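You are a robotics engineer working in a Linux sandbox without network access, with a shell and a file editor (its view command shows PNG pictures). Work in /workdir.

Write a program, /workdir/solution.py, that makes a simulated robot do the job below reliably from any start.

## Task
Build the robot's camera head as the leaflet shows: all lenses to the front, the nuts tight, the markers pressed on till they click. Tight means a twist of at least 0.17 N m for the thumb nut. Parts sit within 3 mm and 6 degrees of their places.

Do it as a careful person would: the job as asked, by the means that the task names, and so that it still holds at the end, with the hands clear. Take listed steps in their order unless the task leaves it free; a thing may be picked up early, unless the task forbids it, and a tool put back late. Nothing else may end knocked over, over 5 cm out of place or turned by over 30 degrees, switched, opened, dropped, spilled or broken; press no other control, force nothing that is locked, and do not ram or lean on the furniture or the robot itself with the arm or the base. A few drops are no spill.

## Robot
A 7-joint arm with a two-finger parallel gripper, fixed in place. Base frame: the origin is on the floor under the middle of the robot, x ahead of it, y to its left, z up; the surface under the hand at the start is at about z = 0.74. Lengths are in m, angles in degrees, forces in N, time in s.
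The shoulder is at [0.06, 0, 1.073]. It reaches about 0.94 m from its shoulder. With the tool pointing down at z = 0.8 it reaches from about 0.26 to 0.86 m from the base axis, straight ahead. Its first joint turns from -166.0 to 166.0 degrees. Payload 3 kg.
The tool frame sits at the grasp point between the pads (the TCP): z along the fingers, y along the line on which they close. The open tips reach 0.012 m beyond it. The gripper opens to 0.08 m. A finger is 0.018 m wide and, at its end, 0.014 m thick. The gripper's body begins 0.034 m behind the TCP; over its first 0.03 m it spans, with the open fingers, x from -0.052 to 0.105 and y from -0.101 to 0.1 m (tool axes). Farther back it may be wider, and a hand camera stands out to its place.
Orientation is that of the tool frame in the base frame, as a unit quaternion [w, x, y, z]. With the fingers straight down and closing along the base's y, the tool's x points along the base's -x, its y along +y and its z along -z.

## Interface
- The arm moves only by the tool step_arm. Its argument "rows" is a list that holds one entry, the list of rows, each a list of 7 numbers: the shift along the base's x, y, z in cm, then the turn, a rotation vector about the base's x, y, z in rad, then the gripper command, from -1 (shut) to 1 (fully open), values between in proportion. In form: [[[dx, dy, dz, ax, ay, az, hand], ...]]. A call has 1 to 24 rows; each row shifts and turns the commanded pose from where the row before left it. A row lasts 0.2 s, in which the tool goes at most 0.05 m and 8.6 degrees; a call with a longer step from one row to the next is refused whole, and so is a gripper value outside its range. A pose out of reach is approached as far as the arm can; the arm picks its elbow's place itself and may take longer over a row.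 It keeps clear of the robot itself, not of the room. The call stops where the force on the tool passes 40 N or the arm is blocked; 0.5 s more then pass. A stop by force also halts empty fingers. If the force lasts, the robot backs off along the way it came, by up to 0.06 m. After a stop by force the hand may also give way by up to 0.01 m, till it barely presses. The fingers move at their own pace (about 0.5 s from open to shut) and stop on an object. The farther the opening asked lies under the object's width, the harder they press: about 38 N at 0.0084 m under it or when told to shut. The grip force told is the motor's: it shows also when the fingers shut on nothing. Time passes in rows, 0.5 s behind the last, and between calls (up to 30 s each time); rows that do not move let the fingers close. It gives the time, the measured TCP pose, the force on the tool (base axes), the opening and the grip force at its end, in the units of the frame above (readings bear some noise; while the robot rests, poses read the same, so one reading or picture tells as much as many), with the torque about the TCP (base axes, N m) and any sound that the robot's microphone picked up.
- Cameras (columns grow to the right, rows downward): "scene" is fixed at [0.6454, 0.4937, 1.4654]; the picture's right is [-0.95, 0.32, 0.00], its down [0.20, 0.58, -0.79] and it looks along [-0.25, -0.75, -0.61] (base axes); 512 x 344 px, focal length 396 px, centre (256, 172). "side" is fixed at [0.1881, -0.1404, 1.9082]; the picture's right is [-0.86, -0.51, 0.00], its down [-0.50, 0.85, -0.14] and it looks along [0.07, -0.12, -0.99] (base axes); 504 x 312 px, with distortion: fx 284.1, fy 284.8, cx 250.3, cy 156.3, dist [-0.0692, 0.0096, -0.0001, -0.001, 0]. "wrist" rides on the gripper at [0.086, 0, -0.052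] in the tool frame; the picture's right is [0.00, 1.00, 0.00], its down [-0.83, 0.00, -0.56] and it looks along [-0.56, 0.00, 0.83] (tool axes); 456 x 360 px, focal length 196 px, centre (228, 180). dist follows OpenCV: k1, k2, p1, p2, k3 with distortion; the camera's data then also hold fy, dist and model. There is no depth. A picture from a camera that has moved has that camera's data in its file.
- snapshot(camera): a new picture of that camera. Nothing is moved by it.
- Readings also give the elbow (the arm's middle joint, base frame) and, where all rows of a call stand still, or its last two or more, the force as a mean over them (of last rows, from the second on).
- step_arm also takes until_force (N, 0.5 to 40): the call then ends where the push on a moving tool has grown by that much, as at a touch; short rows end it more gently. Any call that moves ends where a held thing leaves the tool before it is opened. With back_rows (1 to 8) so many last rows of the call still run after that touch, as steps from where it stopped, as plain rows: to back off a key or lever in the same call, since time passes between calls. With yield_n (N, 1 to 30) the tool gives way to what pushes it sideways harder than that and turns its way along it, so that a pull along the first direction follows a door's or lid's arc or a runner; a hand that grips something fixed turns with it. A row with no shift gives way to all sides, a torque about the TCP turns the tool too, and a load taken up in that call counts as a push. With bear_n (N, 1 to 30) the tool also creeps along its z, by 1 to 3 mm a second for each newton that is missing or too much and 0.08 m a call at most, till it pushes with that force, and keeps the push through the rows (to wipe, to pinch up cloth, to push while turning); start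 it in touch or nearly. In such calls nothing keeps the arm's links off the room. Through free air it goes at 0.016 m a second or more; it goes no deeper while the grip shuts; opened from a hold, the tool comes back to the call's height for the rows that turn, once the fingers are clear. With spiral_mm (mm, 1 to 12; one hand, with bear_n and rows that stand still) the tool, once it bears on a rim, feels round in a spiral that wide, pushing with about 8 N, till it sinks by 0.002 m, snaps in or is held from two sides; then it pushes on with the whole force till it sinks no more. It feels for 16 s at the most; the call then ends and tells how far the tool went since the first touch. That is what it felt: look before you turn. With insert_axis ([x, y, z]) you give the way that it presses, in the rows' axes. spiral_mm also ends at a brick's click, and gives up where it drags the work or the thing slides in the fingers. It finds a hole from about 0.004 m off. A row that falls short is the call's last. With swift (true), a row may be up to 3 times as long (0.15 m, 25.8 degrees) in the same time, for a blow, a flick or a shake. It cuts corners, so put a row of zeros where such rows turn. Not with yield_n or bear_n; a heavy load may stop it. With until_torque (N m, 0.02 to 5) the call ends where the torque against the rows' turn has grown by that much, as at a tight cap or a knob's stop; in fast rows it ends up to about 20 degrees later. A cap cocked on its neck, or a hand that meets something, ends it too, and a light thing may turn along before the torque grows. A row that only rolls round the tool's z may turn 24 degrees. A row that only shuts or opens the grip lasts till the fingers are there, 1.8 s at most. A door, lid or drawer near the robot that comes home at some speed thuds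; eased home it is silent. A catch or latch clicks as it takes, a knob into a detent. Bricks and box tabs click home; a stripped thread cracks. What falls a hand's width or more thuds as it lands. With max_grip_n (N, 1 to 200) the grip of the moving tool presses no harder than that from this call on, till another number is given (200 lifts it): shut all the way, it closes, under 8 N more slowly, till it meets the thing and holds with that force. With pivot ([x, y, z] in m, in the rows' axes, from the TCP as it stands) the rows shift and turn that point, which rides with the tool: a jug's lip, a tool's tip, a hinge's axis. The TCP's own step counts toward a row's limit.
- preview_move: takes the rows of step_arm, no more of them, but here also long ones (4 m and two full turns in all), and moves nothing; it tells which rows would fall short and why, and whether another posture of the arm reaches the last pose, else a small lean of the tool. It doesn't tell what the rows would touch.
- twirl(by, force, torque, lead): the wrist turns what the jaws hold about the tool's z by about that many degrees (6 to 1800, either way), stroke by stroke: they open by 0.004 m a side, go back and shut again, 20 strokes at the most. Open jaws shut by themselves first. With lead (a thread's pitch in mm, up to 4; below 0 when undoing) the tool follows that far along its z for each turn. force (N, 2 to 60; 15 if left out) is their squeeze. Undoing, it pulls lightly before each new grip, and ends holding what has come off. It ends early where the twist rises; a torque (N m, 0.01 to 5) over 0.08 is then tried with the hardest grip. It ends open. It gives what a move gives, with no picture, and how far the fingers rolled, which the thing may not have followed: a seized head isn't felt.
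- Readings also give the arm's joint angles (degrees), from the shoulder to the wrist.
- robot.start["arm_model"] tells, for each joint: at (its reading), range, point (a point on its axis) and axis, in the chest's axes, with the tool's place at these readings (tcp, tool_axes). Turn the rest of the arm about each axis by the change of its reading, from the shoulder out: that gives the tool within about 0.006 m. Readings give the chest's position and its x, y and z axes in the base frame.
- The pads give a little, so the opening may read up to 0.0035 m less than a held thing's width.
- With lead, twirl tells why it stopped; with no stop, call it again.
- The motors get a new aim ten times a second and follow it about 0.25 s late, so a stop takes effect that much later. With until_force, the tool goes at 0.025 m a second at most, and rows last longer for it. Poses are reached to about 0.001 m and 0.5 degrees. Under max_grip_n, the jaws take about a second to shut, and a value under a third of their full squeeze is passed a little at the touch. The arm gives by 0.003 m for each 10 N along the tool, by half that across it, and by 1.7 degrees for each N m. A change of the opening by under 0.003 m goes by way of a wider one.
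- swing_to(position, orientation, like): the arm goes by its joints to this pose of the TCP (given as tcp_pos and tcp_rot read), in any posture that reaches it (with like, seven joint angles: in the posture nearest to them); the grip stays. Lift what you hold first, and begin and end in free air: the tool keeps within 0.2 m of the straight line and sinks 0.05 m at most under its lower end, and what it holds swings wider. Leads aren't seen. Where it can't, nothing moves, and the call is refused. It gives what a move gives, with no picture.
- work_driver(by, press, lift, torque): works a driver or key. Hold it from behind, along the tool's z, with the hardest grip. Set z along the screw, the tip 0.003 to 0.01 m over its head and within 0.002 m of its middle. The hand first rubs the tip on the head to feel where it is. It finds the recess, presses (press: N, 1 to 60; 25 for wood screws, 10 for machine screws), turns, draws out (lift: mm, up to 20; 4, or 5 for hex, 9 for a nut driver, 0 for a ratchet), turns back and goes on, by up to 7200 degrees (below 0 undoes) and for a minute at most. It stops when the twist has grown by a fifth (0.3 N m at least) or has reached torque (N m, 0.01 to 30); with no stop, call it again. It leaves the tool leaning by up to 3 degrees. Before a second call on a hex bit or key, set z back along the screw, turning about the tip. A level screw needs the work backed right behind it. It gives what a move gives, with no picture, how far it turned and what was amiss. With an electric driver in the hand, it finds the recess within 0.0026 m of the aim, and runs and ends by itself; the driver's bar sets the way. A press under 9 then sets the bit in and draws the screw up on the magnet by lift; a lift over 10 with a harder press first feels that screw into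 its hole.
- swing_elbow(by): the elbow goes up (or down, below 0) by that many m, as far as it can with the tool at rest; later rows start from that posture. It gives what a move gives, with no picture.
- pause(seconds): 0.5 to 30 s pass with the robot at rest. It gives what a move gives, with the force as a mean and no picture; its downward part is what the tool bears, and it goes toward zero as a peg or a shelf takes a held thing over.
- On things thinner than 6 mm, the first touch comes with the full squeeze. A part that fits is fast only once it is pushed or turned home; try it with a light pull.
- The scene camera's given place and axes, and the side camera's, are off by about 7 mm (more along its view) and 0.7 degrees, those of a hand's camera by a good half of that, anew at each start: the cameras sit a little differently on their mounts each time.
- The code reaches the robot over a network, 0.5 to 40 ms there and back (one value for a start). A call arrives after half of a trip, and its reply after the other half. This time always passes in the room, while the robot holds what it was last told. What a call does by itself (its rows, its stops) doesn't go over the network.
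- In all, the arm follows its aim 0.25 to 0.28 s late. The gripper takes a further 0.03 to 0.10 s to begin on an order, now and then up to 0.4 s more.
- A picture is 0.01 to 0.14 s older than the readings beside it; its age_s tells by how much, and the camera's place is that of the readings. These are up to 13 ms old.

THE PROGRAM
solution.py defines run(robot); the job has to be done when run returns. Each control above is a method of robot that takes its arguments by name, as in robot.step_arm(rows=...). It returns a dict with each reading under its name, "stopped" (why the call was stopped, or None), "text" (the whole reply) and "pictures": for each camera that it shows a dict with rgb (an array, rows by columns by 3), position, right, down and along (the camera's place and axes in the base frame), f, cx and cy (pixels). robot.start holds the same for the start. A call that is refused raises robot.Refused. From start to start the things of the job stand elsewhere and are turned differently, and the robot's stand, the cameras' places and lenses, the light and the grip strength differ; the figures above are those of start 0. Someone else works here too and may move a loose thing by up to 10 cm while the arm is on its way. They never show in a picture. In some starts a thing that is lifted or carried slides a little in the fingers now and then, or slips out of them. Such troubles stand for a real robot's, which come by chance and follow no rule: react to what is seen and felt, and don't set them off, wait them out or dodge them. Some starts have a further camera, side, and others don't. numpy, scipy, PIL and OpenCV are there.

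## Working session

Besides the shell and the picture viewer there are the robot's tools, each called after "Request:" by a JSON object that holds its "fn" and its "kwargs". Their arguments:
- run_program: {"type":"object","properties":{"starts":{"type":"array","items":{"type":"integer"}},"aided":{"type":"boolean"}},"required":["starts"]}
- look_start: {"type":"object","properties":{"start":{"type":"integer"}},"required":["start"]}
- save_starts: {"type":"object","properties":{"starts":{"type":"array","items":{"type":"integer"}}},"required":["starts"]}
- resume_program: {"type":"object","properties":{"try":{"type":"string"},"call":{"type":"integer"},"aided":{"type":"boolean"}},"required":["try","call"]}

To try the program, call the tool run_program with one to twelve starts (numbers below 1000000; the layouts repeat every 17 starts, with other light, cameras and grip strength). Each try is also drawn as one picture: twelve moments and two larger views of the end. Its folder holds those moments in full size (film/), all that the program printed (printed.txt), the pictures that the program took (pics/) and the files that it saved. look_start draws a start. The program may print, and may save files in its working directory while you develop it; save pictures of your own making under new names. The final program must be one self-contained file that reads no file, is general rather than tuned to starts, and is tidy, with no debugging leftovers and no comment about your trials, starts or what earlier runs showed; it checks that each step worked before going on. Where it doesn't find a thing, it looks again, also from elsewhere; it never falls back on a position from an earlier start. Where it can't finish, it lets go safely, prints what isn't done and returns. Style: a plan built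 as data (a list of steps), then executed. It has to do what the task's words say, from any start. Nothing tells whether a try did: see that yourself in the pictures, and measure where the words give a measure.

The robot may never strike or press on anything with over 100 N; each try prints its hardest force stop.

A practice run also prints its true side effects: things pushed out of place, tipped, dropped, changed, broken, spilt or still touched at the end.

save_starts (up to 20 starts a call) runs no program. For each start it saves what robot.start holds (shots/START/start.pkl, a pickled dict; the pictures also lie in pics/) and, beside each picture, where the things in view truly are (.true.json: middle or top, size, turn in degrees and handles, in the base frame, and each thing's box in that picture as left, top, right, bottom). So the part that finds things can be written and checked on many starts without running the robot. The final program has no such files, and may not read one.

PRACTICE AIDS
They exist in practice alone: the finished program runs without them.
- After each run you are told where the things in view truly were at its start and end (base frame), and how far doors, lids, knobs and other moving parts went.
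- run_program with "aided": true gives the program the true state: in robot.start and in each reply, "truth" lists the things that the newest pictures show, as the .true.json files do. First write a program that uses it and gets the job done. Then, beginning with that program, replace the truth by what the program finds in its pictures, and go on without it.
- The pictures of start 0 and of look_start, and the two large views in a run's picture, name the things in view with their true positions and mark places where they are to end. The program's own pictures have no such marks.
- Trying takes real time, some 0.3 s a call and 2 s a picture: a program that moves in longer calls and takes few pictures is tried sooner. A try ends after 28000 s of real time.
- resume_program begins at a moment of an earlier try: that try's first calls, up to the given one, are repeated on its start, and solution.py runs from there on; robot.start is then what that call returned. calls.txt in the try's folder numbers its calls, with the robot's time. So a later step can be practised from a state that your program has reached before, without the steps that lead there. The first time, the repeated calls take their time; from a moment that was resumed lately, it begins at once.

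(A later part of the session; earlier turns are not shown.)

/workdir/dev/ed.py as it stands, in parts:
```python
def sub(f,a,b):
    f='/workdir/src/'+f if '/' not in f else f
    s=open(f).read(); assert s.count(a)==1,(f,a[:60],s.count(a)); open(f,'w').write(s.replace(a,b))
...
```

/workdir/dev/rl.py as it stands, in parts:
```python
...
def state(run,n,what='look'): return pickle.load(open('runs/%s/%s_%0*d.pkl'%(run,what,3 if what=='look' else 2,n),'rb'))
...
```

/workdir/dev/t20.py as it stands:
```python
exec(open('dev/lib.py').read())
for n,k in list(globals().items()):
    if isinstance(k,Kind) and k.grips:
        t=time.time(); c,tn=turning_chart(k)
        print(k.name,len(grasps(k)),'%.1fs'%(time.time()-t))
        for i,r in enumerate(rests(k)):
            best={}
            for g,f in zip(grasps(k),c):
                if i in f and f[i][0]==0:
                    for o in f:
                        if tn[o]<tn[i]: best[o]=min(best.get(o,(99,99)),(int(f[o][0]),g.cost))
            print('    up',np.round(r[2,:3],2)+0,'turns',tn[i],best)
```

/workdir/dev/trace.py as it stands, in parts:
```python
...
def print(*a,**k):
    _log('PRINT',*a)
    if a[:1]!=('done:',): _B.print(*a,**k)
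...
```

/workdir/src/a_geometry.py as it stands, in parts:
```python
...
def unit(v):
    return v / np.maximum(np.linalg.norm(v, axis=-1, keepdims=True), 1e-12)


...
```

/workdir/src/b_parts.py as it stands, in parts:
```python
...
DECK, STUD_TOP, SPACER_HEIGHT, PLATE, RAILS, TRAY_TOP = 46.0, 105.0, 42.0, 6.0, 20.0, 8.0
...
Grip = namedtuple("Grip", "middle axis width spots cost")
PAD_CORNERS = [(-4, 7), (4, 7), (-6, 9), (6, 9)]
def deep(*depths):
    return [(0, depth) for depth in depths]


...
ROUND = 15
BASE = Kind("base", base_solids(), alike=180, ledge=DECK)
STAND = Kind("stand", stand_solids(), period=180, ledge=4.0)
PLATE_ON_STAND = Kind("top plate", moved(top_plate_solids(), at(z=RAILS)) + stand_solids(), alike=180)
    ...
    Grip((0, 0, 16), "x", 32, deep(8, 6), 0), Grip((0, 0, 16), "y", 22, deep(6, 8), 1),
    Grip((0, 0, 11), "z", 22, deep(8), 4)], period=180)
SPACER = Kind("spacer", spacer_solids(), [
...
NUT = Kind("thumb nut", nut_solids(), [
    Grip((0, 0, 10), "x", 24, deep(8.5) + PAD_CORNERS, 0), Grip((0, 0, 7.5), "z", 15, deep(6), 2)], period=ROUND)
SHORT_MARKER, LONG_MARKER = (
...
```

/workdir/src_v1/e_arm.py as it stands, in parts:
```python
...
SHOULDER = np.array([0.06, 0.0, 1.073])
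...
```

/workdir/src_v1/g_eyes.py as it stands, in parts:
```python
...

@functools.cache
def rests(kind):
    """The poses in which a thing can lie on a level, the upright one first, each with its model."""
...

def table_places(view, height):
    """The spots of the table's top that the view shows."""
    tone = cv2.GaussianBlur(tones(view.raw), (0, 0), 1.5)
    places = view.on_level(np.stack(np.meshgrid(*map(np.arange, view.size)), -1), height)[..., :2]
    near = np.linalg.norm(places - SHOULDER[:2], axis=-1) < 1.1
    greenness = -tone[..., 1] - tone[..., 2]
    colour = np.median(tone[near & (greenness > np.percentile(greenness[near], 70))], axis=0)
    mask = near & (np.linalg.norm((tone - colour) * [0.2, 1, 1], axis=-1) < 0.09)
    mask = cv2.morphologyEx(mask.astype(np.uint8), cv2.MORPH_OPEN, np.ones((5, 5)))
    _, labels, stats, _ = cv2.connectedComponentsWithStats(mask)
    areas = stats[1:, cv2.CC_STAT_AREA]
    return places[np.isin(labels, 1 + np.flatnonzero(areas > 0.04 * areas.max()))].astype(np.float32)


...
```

```bash
cd /workdir && cat dev/ed.py dev/lib.py dev/t15.py && python - <<'E'
exec(open('dev/ed.py').read())
s=open('src/g_eyes.py').read()
a=s.index('@functools.cache\ndef rests'); b=s.index('def table_places')
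open('src/g_eyes.py','w').write(s[:a]+s[b:])
E
python dev/t20.py; ls runs
```

```text
def sub(f,a,b):
    f='/workdir/src/'+f if '/' not in f else f
    s=open(f).read(); assert s.count(a)==1,(f,a[:60],s.count(a)); open(f,'w').write(s.replace(a,b))
def cut(f,a,b,new=''):
    """replace from the start of a up to (not including) b"""
    f='/workdir/src/'+f if '/' not in f else f
    s=open(f).read(); assert s.count(a)==1,(f,a[:60],s.count(a)); i=s.index(a); j=s.index(b,i+1) if b else len(s); open(f,'w').write(s[:i]+new+s[j:])
import glob,pickle,sys,time,json
for _f in sorted(glob.glob('/workdir/src/*.py')): exec(compile(open(_f).read(),_f,'exec'))
def load(f,corr=np.eye(4)):
    d=pickle.load(open(f,'rb')); v=View(d['pic']); v.pose=v.told@corr; v.name=f
    v.tool=frame(d['last']['tcp_pos'],Rotation.from_quat(np.roll(d['last']['tcp_rot'],-1)).as_matrix()); v.blockers=[(hand_in_view(round(d['last'].get('gripper_width',.08)*1000)),v.tool)]; return v
def rectify(v,pose,z,xr,yr,s=4,grid=10):
    X,Y=np.meshgrid(np.arange(xr[0],xr[1],1/s),np.arange(yr[1],yr[0],-1/s))
    im=cv2.remap(v.rgb,v.project(apply(pose,np.stack([X,Y,X*0+z],-1)*MM)).astype('f4'),None,cv2.INTER_CUBIC).clip(0,255).astype('u1')[...,::-1].copy()
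    if grid:
      for a in range(int(np.ceil(xr[0]/grid))*grid,xr[1],grid):
        for b in range(int(np.ceil(yr[0]/grid))*grid,yr[1],grid): cv2.circle(im,(int((a-xr[0])*s),int((yr[1]-b)*s)),1+(a==0 or b==0),(0,0,255),-1)
    return im
def draw(v,items,s=3,pad=15,others=(),size=None):
    im=cv2.resize(v.rgb.clip(0,255).astype('u1')[...,::-1],None,fx=s,fy=s,interpolation=cv2.INTER_CUBIC); allp=[]
    for m,p in items:
        o=visible_outline(v,m,p,others,most=2000); px=v.project(apply(p,o.points)); allp.append(px)
        for q in px: cv2.circle(im,tuple(np.round((q+.5)*s*8-4).astype(int)),6,(0,255,255),-1,shift=3)
    P=np.vstack(allp)
    if size:
        c=(P.min(0)+P.max(0))/2 if len(P) else v.size/2
        return cv2.getRectSubPix(im,(size[0],size[1]),tuple((c*s).tolist()))
    return im
def ps(p):
    r=Rotation.from_matrix(p[:3,:3]).as_euler('xyz',degrees=True); return '[%.2f %.2f %.2f | %.2f %.2f %.2f]'%(*(p[:3,3]*1e3),*r)
def fitdims(make,params,pose,views,free=FLAT,mount=None,iters=4,span=2,others=()):
    """make(**params)->solids ; fits numeric params + pose (+mount)"""
    names=list(params); p=dict(params)
    for it in range(iters):
        m=Model(make(**p)); f=fit(m,pose,views,free,spans=(span,1.5),mount=mount,others=others,most=1500); pose=f.pose
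        S0=make(**p); J=[];r=[];W=[]
        dS=[make(**{**p,n:p[n]+.01}) for n in names]
        for v in views:
            o=visible_outline(v,m,pose,others,1500)
            if not len(o.points): continue
            e,c=find_edges(v,o,pose,span if it<iters-2 else 1.2)
            from scipy.spatial import cKDTree
            sid=m.edges[cKDTree(m.edges[:,:3]).query(o.points)[1],13].astype(int)
            def res(X,P=pose): return ((v.project(apply(P,X))-e)*o.normals).sum(1)
            r0=res(o.points); cols=[]
            for S in dS:
                X=o.points.copy()
                for k in np.unique(sid):
                    A=np.c_[S0[k].points,np.ones(len(S0[k].points))]; D=np.linalg.lstsq(A,S[k].points-S0[k].points,rcond=None)[0]
                    X[sid==k]+=np.c_[X[sid==k],np.ones((sid==k).sum())]@D
                cols.append((res(X)-r0)/.01)
            for i in np.flatnonzero(free):
                t=np.zeros(6);t[i]=1e-5; cols.append((res(o.points,pose@twist(t))-r0)/1e-2)
            if mount is not None:
                for i in range(6):
                    t=np.zeros(6);t[i]=1e-5; P0=v.pose; v.pose=P0@twist(t); cols.append((res(o.points)-r0)/1e-2); v.pose=P0
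            J.append(np.array(cols).T); r.append(r0); W.append(o.weights*c)
        J=np.vstack(J);r=np.concatenate(r);W=np.concatenate(W);d=np.zeros(J.shape[1])
        for k in range(5):
            w=W/(1+((r+J@d)/(.7 if it else 1.5))**2)**2; N=J.T@(w[:,None]*J)+np.eye(len(d))*.01; d=-np.linalg.solve(N,J.T@(w*r))
        for n,x in zip(names,d): p[n]+=x
        t=np.zeros(6); nf=len(np.flatnonzero(free)); t[np.flatnonzero(free)]=d[len(names):len(names)+nf]*1e-3; pose=pose@twist(t)
        if mount is not None:
            for v in views: v.pose=v.pose@twist(d[-6:]*1e-3)
    sd=np.sqrt(np.diag(np.linalg.inv(N)))
    print(' '.join('%s=%.2f(%.2f)'%(n,p[n],s) for n,s in zip(names,sd)),'| pose',ps(pose),'support %.2f rms %.2f'%(f.support,np.sqrt((w*(r+J@d)**2).sum()/w.sum())))
    return p,pose
exec(open('dev/ds.py').read())
import types
WANT=[LEAFLET,BASE,TRAY,PLATE_ON_STAND,SHORT_MARKER,SHORT_MARKER,LONG_MARKER,LONG_MARKER,BLUE_CAMERA,BLUE_CAMERA,ORANGE_CAMERA,BOARD,SENSOR,LAMP,LAMP]+[SPACER,NUT]*4
N={'base':'head base','lamp':'yellow lamp'}
for r in [RUNS[int(a)] for a in sys.argv[1:]]:
    V=views(r); T=truth(r); t0=time.time()
    arm=types.SimpleNamespace(robot=types.SimpleNamespace(start={'pictures':{'scene':pickle.load(open(r+'/start.pkl','rb'))['scene']}}))
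    B=Bench(arm); B.learn_colours(V)
    for v in V: v.balanced(B.gain,B.correction)
    b=T[0][1]; W=nearest_views(V,BASE.model,b,8); f=fit(BASE.model,b,W,slack(1,1,yaw=1),(8,6,4,3,2,1.5),mount=slack(4,4,4,.6,.6,.6),most=200); B.correction=f.correction
    for v in V: v.balanced(B.gain,B.correction)
    miss=B.take_stock(WANT,V); out=[]
    for t in B.things:
        if t.kind is STAND: continue
        d=[(np.linalg.norm((t.pose-q)[:2,3])*1e3,wrap(heading(t.pose)-heading(q))) for nn,q in T if nn==N.get(t.kind.name,t.kind.name)]; d=min(d) if d else (0,0)
        q=B.match(t.kind,t.pose,nearest_views(V,t.kind.model,t.pose,4),spans=(1.5,),without=[t]).quality
        a=0 if t.kind.round else wrap(d[1]*360/t.kind.period)*t.kind.period/360
        out.append('%s%.2f'%(t.kind.name[:2],q)+('(%d,%d)'%(d[0],a) if d[0]>7 or abs(a)>8 else ''))
    for kind in miss:
        for n,q in T:
            if n==N.get(kind.name,kind.name) and min([np.linalg.norm((t.pose-q)[:2,3]) for t in B.all(kind)]+[1])>.01:
                W=nearest_views(V,kind.model,q,4); out.append('| %s q=%.2f'%(n,B.match(kind,q,W).quality)); cv2.imwrite('/tmp/m%s.png'%r.split('start')[1],np.vstack([draw(w,[(kind.model,q)],3,size=(360,200)) for w in (W*4)[:4]]))
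    print(r[-7:],'%.0fs'%(time.time()-t0),[k.name for k in miss],' '.join(out))
blue camera 600 1.9s
    up [0. 0. 1.] turns 0 {}
    up [0. 1. 0.] turns 1 {0: (0, 0.0)}
    up [ 0.  0. -1.] turns 2 {5: (6, 4.0), 4: (6, 4.0), 3: (6, 4.0), 1: (0, 4.0)}
    up [ 0. -1.  0.] turns 1 {0: (6, 0.0)}
    up [-1.  0.  0.] turns 1 {0: (6, 4.0)}
    up [1. 0. 0.] turns 1 {0: (6, 4.0)}
orange camera 640 1.6s
    up [0. 0. 1.] turns 0 {}
    up [0. 1. 0.] turns 1 {0: (0, 4.0)}
    up [ 0.  0. -1.] turns 2 {5: (6, 4.0), 4: (6, 4.0), 3: (6, 4.0), 1: (0, 4.0)}
    up [ 0. -1.  0.] turns 1 {0: (6, 0.0)}
    up [-1.  0.  0.] turns 1 {0: (6, 4.0)}
    up [1. 0. 0.] turns 1 {0: (6, 4.0)}
lamp 800 2.2s
    up [0. 0. 1.] turns 0 {}
    up [0. 1. 0.] turns 1 {0: (6, 0.0)}
    up [ 0.  0. -1.] turns 2 {3: (6, 5.5), 1: (6, 4.0), 5: (6, 4.0), 4: (6, 4.0)}
    up [ 0. -1.  0.] turns 1 {0: (6, 3.0)}
    up [-1.  0.  0.] turns 1 {0: (6, 4.0)}
    up [1. 0. 0.] turns 1 {0: (6, 4.0)}
circuit board 90 0.3s
    up [0. 0. 1.] turns 0 {}
    up [ 0.    1.   -0.09] turns inf {}
    up [ 0.  0. -1.] turns inf {}
spacer 280 0.7s
    up [0. 0. 1.] turns 0 {}
    up [0. 1. 0.] turns 1 {0: (0, 9.0)}
top plate 356 1.0s
    up [0. 0. 1.] turns 0 {}
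    up [ 0.    0.12 -0.99] turns inf {}
thumb nut 280 0.6s
    up [0. 0. 1.] turns 0 {}
    up [0. 1. 0.] turns 1 {0: (6, 5.5)}
    up [ 0.  0. -1.] turns inf {}
short marker 153 0.4s
    up [0. 0. 1.] turns 0 {}
    up [0.   1.   0.06] turns 1 {0: (0, 7.0)}
    up [ 0.  0. -1.] turns inf {}
long marker 124 0.4s
    up [0. 0. 1.] turns 0 {}
    up [0.   1.   0.03] turns 1 {0: (0, 7.0)}
    up [ 0.  0. -1.] turns inf {}
depth sensor 896 3.1s
    up [0. 0. 1.] turns 0 {}
    up [0. 1. 0.] turns 2 {4: (0, 8.0), 5: (0, 8.0)}
    up [ 0.  0. -1.] turns 2 {4: (0, 8.0), 5: (0, 8.0)}
    up [ 0. -1.  0.] turns 2 {4: (0, 8.0), 5: (0, 9.5)}
    up [-1.  0.  0.] turns 1 {0: (0, 0.2)}
    up [1. 0. 0.] turns 1 {0: (0, 0.2)}
002_start1
003_start1
005_start1
006_start1
007_start1
007_start18
007_start35
008_start1
009_start1
010_start0
010_start2
010_start3
010_start4
010_start5
010_start6
010_start7
010_start8
010_start9
011_start1
011_start10
011_start11
011_start12
011_start13
011_start14
011_start15
011_start16
011_start26
012_start1
013_start1
014_start1
015_start1
016_start1
017_start1
018_start1
019_start1
020_start1
020_start2
020_start3
020_start6
021_start0
021_start10
021_start11
021_start12
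021_start2
021_start3
021_start4
021_start5
021_start6
021_start7
021_start8
021_start9/workdir/src/f_bench.py:90: RuntimeWarning: invalid value encountered in arccos
  return np.degrees(np.arccos(min(1.0, (ups @ b[2, :3]).max())))
```

```bash
cd /workdir && python - <<'E'
import cv2,numpy as np,glob
ims=[cv2.imread(glob.glob('shots/%d/pics/*scene.png'%k)[0]) for k in (0,6,9,12)]
ims=[cv2.resize(i,(512,344)) for i in ims]
cv2.imwrite('v/a.png',np.vstack([np.hstack(ims[:2]),np.hstack(ims[2:])]))
E
cat dev/ds.py; ls runs/021_start6 | head -20; ls runs/021_start6 | wc -l
```

```text
exec(open('dev/lib.py').read());exec(open('dev/e5.py').read())
RUNS=sorted(glob.glob('runs/01[01]_start*'),key=lambda r:int(r.split('start')[1]))
OFF={'blue camera':11,'orange camera':4,'yellow lamp':1.5}
def truth(r):
    out=[]
    for t in pickle.load(open(r+'/start.pkl','rb'))['truth']:
        out.append((t['name'],frame([*t['centre'][:2],t['foot_top_z'][0]])@turn('z',t['yaw'])@at(y=OFF.get(t['name'],0))))
    return out
def views(r): return [load(f) for f in sorted(glob.glob(r+'/sv_*.pkl'))]
calls.txt
film
film.png
log.txt
look_001.pkl
look_002.pkl
look_003.pkl
look_004.pkl
look_005.pkl
look_006.pkl
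look_007.pkl
look_008.pkl
look_009.pkl
look_010.pkl
look_011.pkl
look_012.pkl
look_013.pkl
look_014.pkl
look_015.pkl
look_016.pkl
47
```

View /workdir/v/a.png

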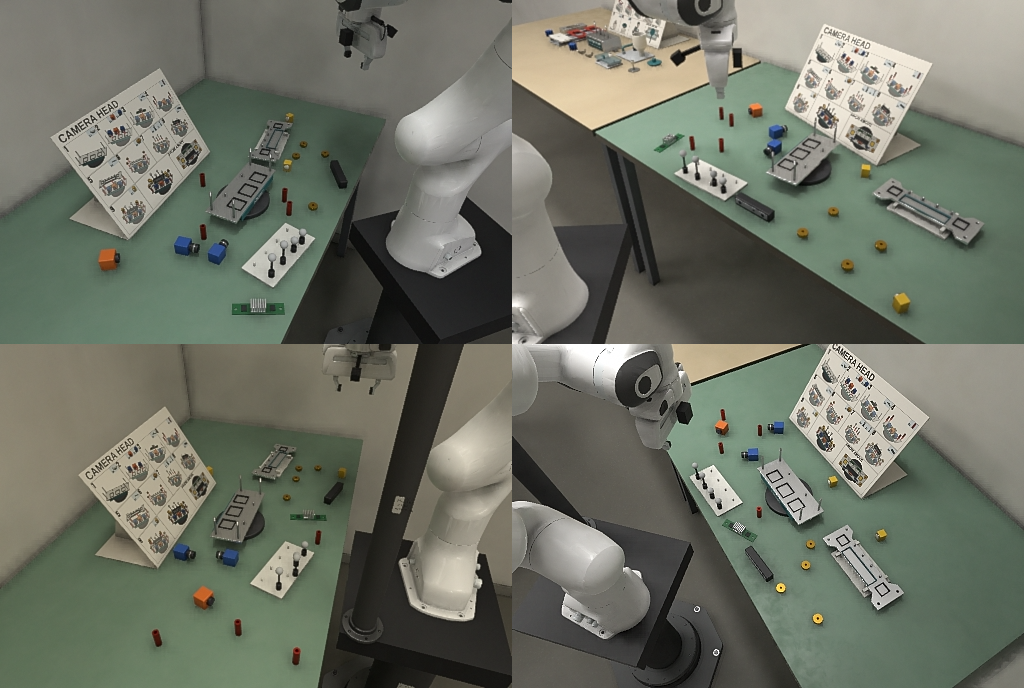

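```bash
cd /workdir && head -30 runs/021_start6/log.txt | cut -c1-200; grep -c . runs/021_start6/calls.txt; for r in runs/021_start*; do echo $r $(grep SURVEY $r/log.txt); done
```

```text
  36   59.1   SWING True [499.4 238.6 1100.0|-180.0 -15.0 -151.5] [ 28.  -0.   0. 112.   0.  83.   0.] [ 15.  -0.  13. 112.  -0.  83.  -0.]
  38   60.7   SWING True [413.6 353.6 1100.0|-180.0 -15.0 -135.0] [ 45.  -0.   0. 112.   0.  83.   0.] [ 24.  -0.  21. 112.   0.  83.   0.]
  40   62.5   SWING True [298.6 439.4 1100.0|-180.0 -15.0 -118.5] [ 62.  -0.  -0. 112.  -0.  83.   0.] [ 32.  -0.  30. 112.   0.  83.  -0.]
  42   64.5   SWING True [164.0 489.1 1100.0|-180.0 -15.0 -102.0] [ 78.  -0.   0. 112.   0.  83.   0.] [ 40.  -0.  38. 112.   0.  83.   0.]
  73   95.0 SURVEY table 740.44 corr [2.8 -0.5 5.1|0.1 -0.0 0.4]
        base [601.1 407.3 740.4|0.0 0.0 -128.1]
        leaflet [696.1 588.9 741.4|0.0 0.0 -58.1]
        tray [346.8 375.1 740.4|0.0 0.0 138.9]
        thumb nut [645.4 219.7 740.4|0.0 0.0 0.0]
        thumb nut [642.2 53.4 740.4|0.0 0.0 0.0]
        long marker [314.0 372.3 748.4|0.0 0.0 0.0]
        thumb nut [726.8 103.7 740.4|0.0 0.0 0.0]
        blue camera [536.6 589.5 740.4|0.0 0.0 120.6]
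        short marker [359.0 342.8 748.4|0.0 0.0 0.0]
        blue camera [526.4 502.3 740.4|0.0 0.0 -42.9]
        lamp [761.0 370.4 740.4|0.0 0.0 163.6]
        short marker [383.1 312.1 748.4|0.0 0.0 0.0]
        depth sensor [458.5 244.2 740.4|0.0 0.0 -43.7]
        orange camera [481.8 731.7 740.4|0.0 0.0 -68.9]
        long marker [279.0 402.4 748.4|0.0 0.0 0.0]
        spacer [372.7 515.0 740.4|0.0 0.0 0.0]
        spacer [400.6 663.7 740.4|0.0 0.0 0.0]
        spacer [367.6 711.4 740.4|0.0 0.0 0.0]
        spacer [287.0 531.1 740.4|0.0 0.0 0.0]
        thumb nut [563.2 152.7 740.4|0.0 0.0 0.0]
        circuit board [213.7 569.8 740.4|0.0 0.0 55.9]
        lamp [720.5 -48.6 740.4|0.0 0.0 -149.5]
        stand [861.5 205.0 740.4|0.0 0.0 -48.8]
        top plate [861.5 205.0 760.4|0.0 0.0 -48.8]
  73   95.0 STEP 0 left blue camera
84
runs/021_start0 34 44.4 SURVEY table 741.73 corr [0.4 0.2 -9.0|-0.3 -0.3 -0.2]
runs/021_start10 38 45.6 SURVEY table 740.33 corr [3.1 2.9 -0.3|-0.0 0.6 -0.0]
runs/021_start11 38 44.6 SURVEY table 740.05 corr [2.5 -6.9 5.3|-0.4 0.0 -0.1]
runs/021_start12 33 39.4 SURVEY table 740.51 corr [-0.7 -1.7 -11.4|0.3 -0.1 0.2]
runs/021_start2 32 40.9 SURVEY table 740.12 corr [3.3 4.6 4.6|0.2 -0.0 0.0]
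runs/021_start3 33 40.1 SURVEY table 740.57 corr [-0.2 -5.1 -3.7|0.4 0.2 -0.5]
runs/021_start4 37 43.9 SURVEY table 739.53 corr [0.2 -1.1 -8.6|0.5 -0.3 -0.0]
runs/021_start5 33 39.4 SURVEY table 740.10 corr [0.9 -4.3 -12.6|-0.2 0.3 0.1]
runs/021_start6 73 95.0 SURVEY table 740.44 corr [2.8 -0.5 5.1|0.1 -0.0 0.4]
runs/021_start7 37 44.3 SURVEY table 740.26 corr [-0.3 0.6 0.2|0.1 -0.0 -0.0]
runs/021_start8 37 43.8 SURVEY table 740.05 corr [1.4 0.1 -5.1|-0.2 0.2 0.2]
runs/021_start9 32 42.2 SURVEY table 740.52 corr [0.7 -3.4 -1.9|0.2 -0.1 -0.2]
```

```bash
cd /workdir && python - <<'E'
exec(open('dev/ed.py').read())
sub('f_bench.py','min(1.0, (ups @ b[2, :3]).max())','np.clip((ups @ b[2, :3]).max(), -1, 1)')
sub('b_parts.py','''    Grip((0, 0, 11), "z", 22, deep(8), 4)], period=180)''','''    Grip((0, 0, 18.5), "x", 32, deep(8) + PAD_CORNERS, 4), Grip((0, 0, 11), "z", 22, deep(8), 4)], period=180)''')
sub('b_parts.py','''Grip((0, 0, 10), "x", 24, deep(8.5) + PAD_CORNERS, 0), Grip((0, 0, 7.5), "z", 15, deep(6), 2)], period=ROUND)''',
'''Grip((0, 0, 10), "x", 24, deep(8.5) + PAD_CORNERS, 0), Grip((0, 0, 8.5), "x", 24, PAD_CORNERS, 2),
    Grip((0, 0, 7.5), "z", 15, deep(6), 2)], period=ROUND)''')
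sub('b_parts.py','period=180, ledge=4.0)','period=180, ledge=RAILS)')
E
python dev/t20.py | grep -A4 "board\|nut"; cat > dev/t21.py <<'E'
exec(open('dev/rl.py').read())
for r in sorted(glob.glob('runs/021_start*')):
    s=state(r[5:],0,'step'); H=s['outline'][:,0]; P=np.array([p[:2,3] for k,p,_,_ in s['things'] if k!='LEAFLET'])
    rect=cv2.minAreaRect(H); C=cv2.boxPoints(rect); out=[]
    for a,b in zip(C,np.roll(C,-1,0)):
        n=unit(np.array([b[1]-a[1],a[0]-b[0]])); out.append('%.2f/%.2f'%(((a-P)@n).min(),(a-SHOULDER[:2])@n))
    print(r[5:],np.round(rect[1],2),out)
E
python dev/t21.py
```

```text
circuit board 195 0.6s
    up [0. 0. 1.] turns 0 {}
    up [ 0.    1.   -0.09] turns 1 {0: (6, 13.0)}
    up [ 0.  0. -1.] turns inf {}
spacer 280 0.9s
--
thumb nut 440 1.1s
    up [0. 0. 1.] turns 0 {}
    up [0. 1. 0.] turns 1 {0: (6, 5.5)}
    up [ 0.  0. -1.] turns 2 {1: (12, 11.0)}
short marker 153 0.5s
021_start0 [1.3  0.79] ['0.18/0.61', '0.36/0.99', '0.32/0.69', '0.06/-0.20']
021_start10 [0.82 1.31] ['0.06/-0.23', '0.19/0.54', '0.35/1.06', '0.23/0.77']
021_start11 [0.8  1.33] ['0.04/-0.29', '0.24/0.59', '0.39/1.10', '0.30/0.74']
021_start12 [0.8  1.31] ['0.04/-0.30', '0.29/0.58', '0.39/1.10', '0.24/0.73']
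021_start2 [0.75 1.32] ['0.03/-0.34', '0.21/0.53', '0.39/1.09', '0.22/0.79']
021_start3 [0.75 1.32] ['0.03/-0.35', '0.27/0.69', '0.31/1.10', '0.26/0.64']
021_start4 [1.31 0.82] ['0.27/0.57', '0.37/1.03', '0.21/0.74', '-0.25/-0.22']
021_start5 [0.76 1.31] ['0.04/-0.34', '0.20/0.75', '0.38/1.10', '0.22/0.57']
021_start6 [0.7  1.33] ['0.04/-0.39', '0.29/0.79', '0.27/1.09', '0.24/0.54']
021_start7 [0.81 1.32] ['0.08/-0.28', '0.32/0.68', '0.35/1.09', '0.24/0.64']
021_start8 [0.81 1.3 ] ['0.07/-0.27', '0.35/0.62', '0.32/1.08', '0.27/0.68']
021_start9 [1.32 0.81] ['0.20/0.60', '0.05/-0.24', '0.31/0.72', '0.30/1.05']
```

```bash
cd /workdir && grep -A26 SURVEY runs/021_start4/log.txt | cut -c1-100; python - <<'E'
exec(open('dev/rl.py').read())
s=state('021_start4',0,'step'); print(np.round(s['outline'][:,0],2).tolist()); print(cv2.boxPoints(cv2.minAreaRect(s['outline'])))
E
```

```text
  37   43.9 SURVEY table 739.53 corr [0.2 -1.1 -8.6|0.5 -0.3 -0.0]
        base [486.7 16.5 739.5|0.0 0.0 177.3]
        leaflet [705.3 -3.8 740.5|0.0 0.0 -83.8]
        tray [389.4 322.1 739.5|0.0 0.0 78.3]
        lamp [421.0 -295.0 739.5|0.0 0.0 166.5]
        orange camera [566.5 442.4 739.5|0.0 0.0 -77.8]
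        thumb nut [468.0 -152.4 739.5|0.0 0.0 0.0]
        thumb nut [407.2 -95.3 739.5|0.0 0.0 0.0]
        thumb nut [391.1 -193.2 739.5|0.0 0.0 0.0]
        short marker [361.3 305.0 747.5|0.0 0.0 0.0]
        thumb nut [338.2 -173.5 739.5|0.0 0.0 0.0]
        blue camera [610.8 330.6 739.5|0.0 0.0 117.1]
        blue camera [614.1 169.0 739.5|0.0 0.0 -66.3]
        long marker [370.9 349.8 747.5|0.0 0.0 0.0]
        spacer [450.5 125.0 739.5|0.0 0.0 0.0]
        lamp [340.0 -126.7 739.5|0.0 0.0 114.0]
        depth sensor [23.7 -105.1 739.5|0.0 0.0 1.2]
        spacer [332.4 170.8 739.5|0.0 0.0 0.0]
        long marker [380.3 394.9 747.5|0.0 0.0 0.0]
        short marker [358.9 269.6 747.5|0.0 0.0 0.0]
        circuit board [514.4 316.4 739.5|0.0 0.0 93.8]
        spacer [720.0 365.6 739.5|0.0 0.0 0.0]
        spacer [398.0 535.7 739.5|0.0 0.0 0.0]
        stand [583.5 -244.9 739.5|0.0 0.0 -84.0]
        top plate [583.5 -244.9 759.5|0.0 0.0 -84.0]
  37   43.9 STEP 0 left blue camera
  40   67.0   match blue camera [19] q 0.80 e 137 d [-0.8 0.5 0.0|0.0 0.0 0.2] 
[[1.090000033378601, -0.2800000011920929], [1.090000033378601, 0.3799999952316284], [1.0800000429153442, 0.4099999964237213], [1.0800000429153442, 0.4099999964237213], [1.0800000429153442, 0.41999998688697815], [1.0700000524520874, 0.4399999976158142], [1.059999942779541, 0.46000000834465027], [1.0499999523162842, 0.47999998927116394], [1.0399999618530273, 0.5], [1.0299999713897705, 0.5199999809265137], [1.0199999809265137, 0.5299999713897705], [1.0099999904632568, 0.5600000023841858], [1.0, 0.5699999928474426], [0.9900000095367432, 0.5899999737739563], [0.9800000190734863, 0.6000000238418579], [0.949999988079071, 0.6399999856948853], [0.9399999976158142, 0.6600000262260437], [0.9200000166893005, 0.6899999976158142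], [0.8999999761581421, 0.7099999785423279], [0.8899999856948853, 0.7200000286102295], [0.8899999856948853, 0.7200000286102295], [0.8799999952316284, 0.7300000190734863], [0.8799999952316284, 0.7300000190734863], [0.8799999952316284, 0.7400000095367432], [0.8700000047683716, 0.7400000095367432], [0.8700000047683716, 0.7400000095367432], [0.6499999761581421, 0.7400000095367432], [0.3100000023841858, 0.7400000095367432], [0.30000001192092896, 0.7400000095367432], [0.30000001192092896, 0.7300000190734863], [0.28999999165534973, 0.7300000190734863], [0.28999999165534973, 0.7200000286102295], [0.2800000011920929, 0.5400000214576721], [0.2800000011920929, 0.4099999964237213], [0.27000001072883606, -0.36000001430511475], [0.2800000011920929, -0.47999998927116394], [0.2800000011920929, -0.49000000953674316], [0.2800000011920929, -0.5099999904632568], [0.2800000011920929, -0.5199999809265137], [0.30000001192092896, -0.550000011920929], [0.3100000023841858, -0.5699999928474426], [0.38999998569488525, -0.5699999928474426], [0.7599999904632568, -0.5699999928474426], [0.8999999761581421, -0.5699999928474426], [1.0, -0.5699999928474426], [1.0099999904632568, -0.5600000023841858], [1.0199999809265137, -0.5400000214576721], [1.0199999809265137, -0.5400000214576721], [1.0199999809265137, -0.5299999713897705], [1.0299999713897705, -0.5299999713897705], [1.0399999618530273, -0.5], [1.0499999523162842, -0.47999998927116394], [1.059999942779541, -0.46000000834465027], [1.059999942779541, -0.44999998807907104], [1.090000033378601, -0.3799999952316284], [1.090000033378601, -0.3100000023841858]]
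[[ 0.273644   -0.5678667 ]
 [ 1.090374   -0.57000756]
 [ 1.0938096   0.7406287 ]
 [ 0.27707958  0.7427696 ]]
```

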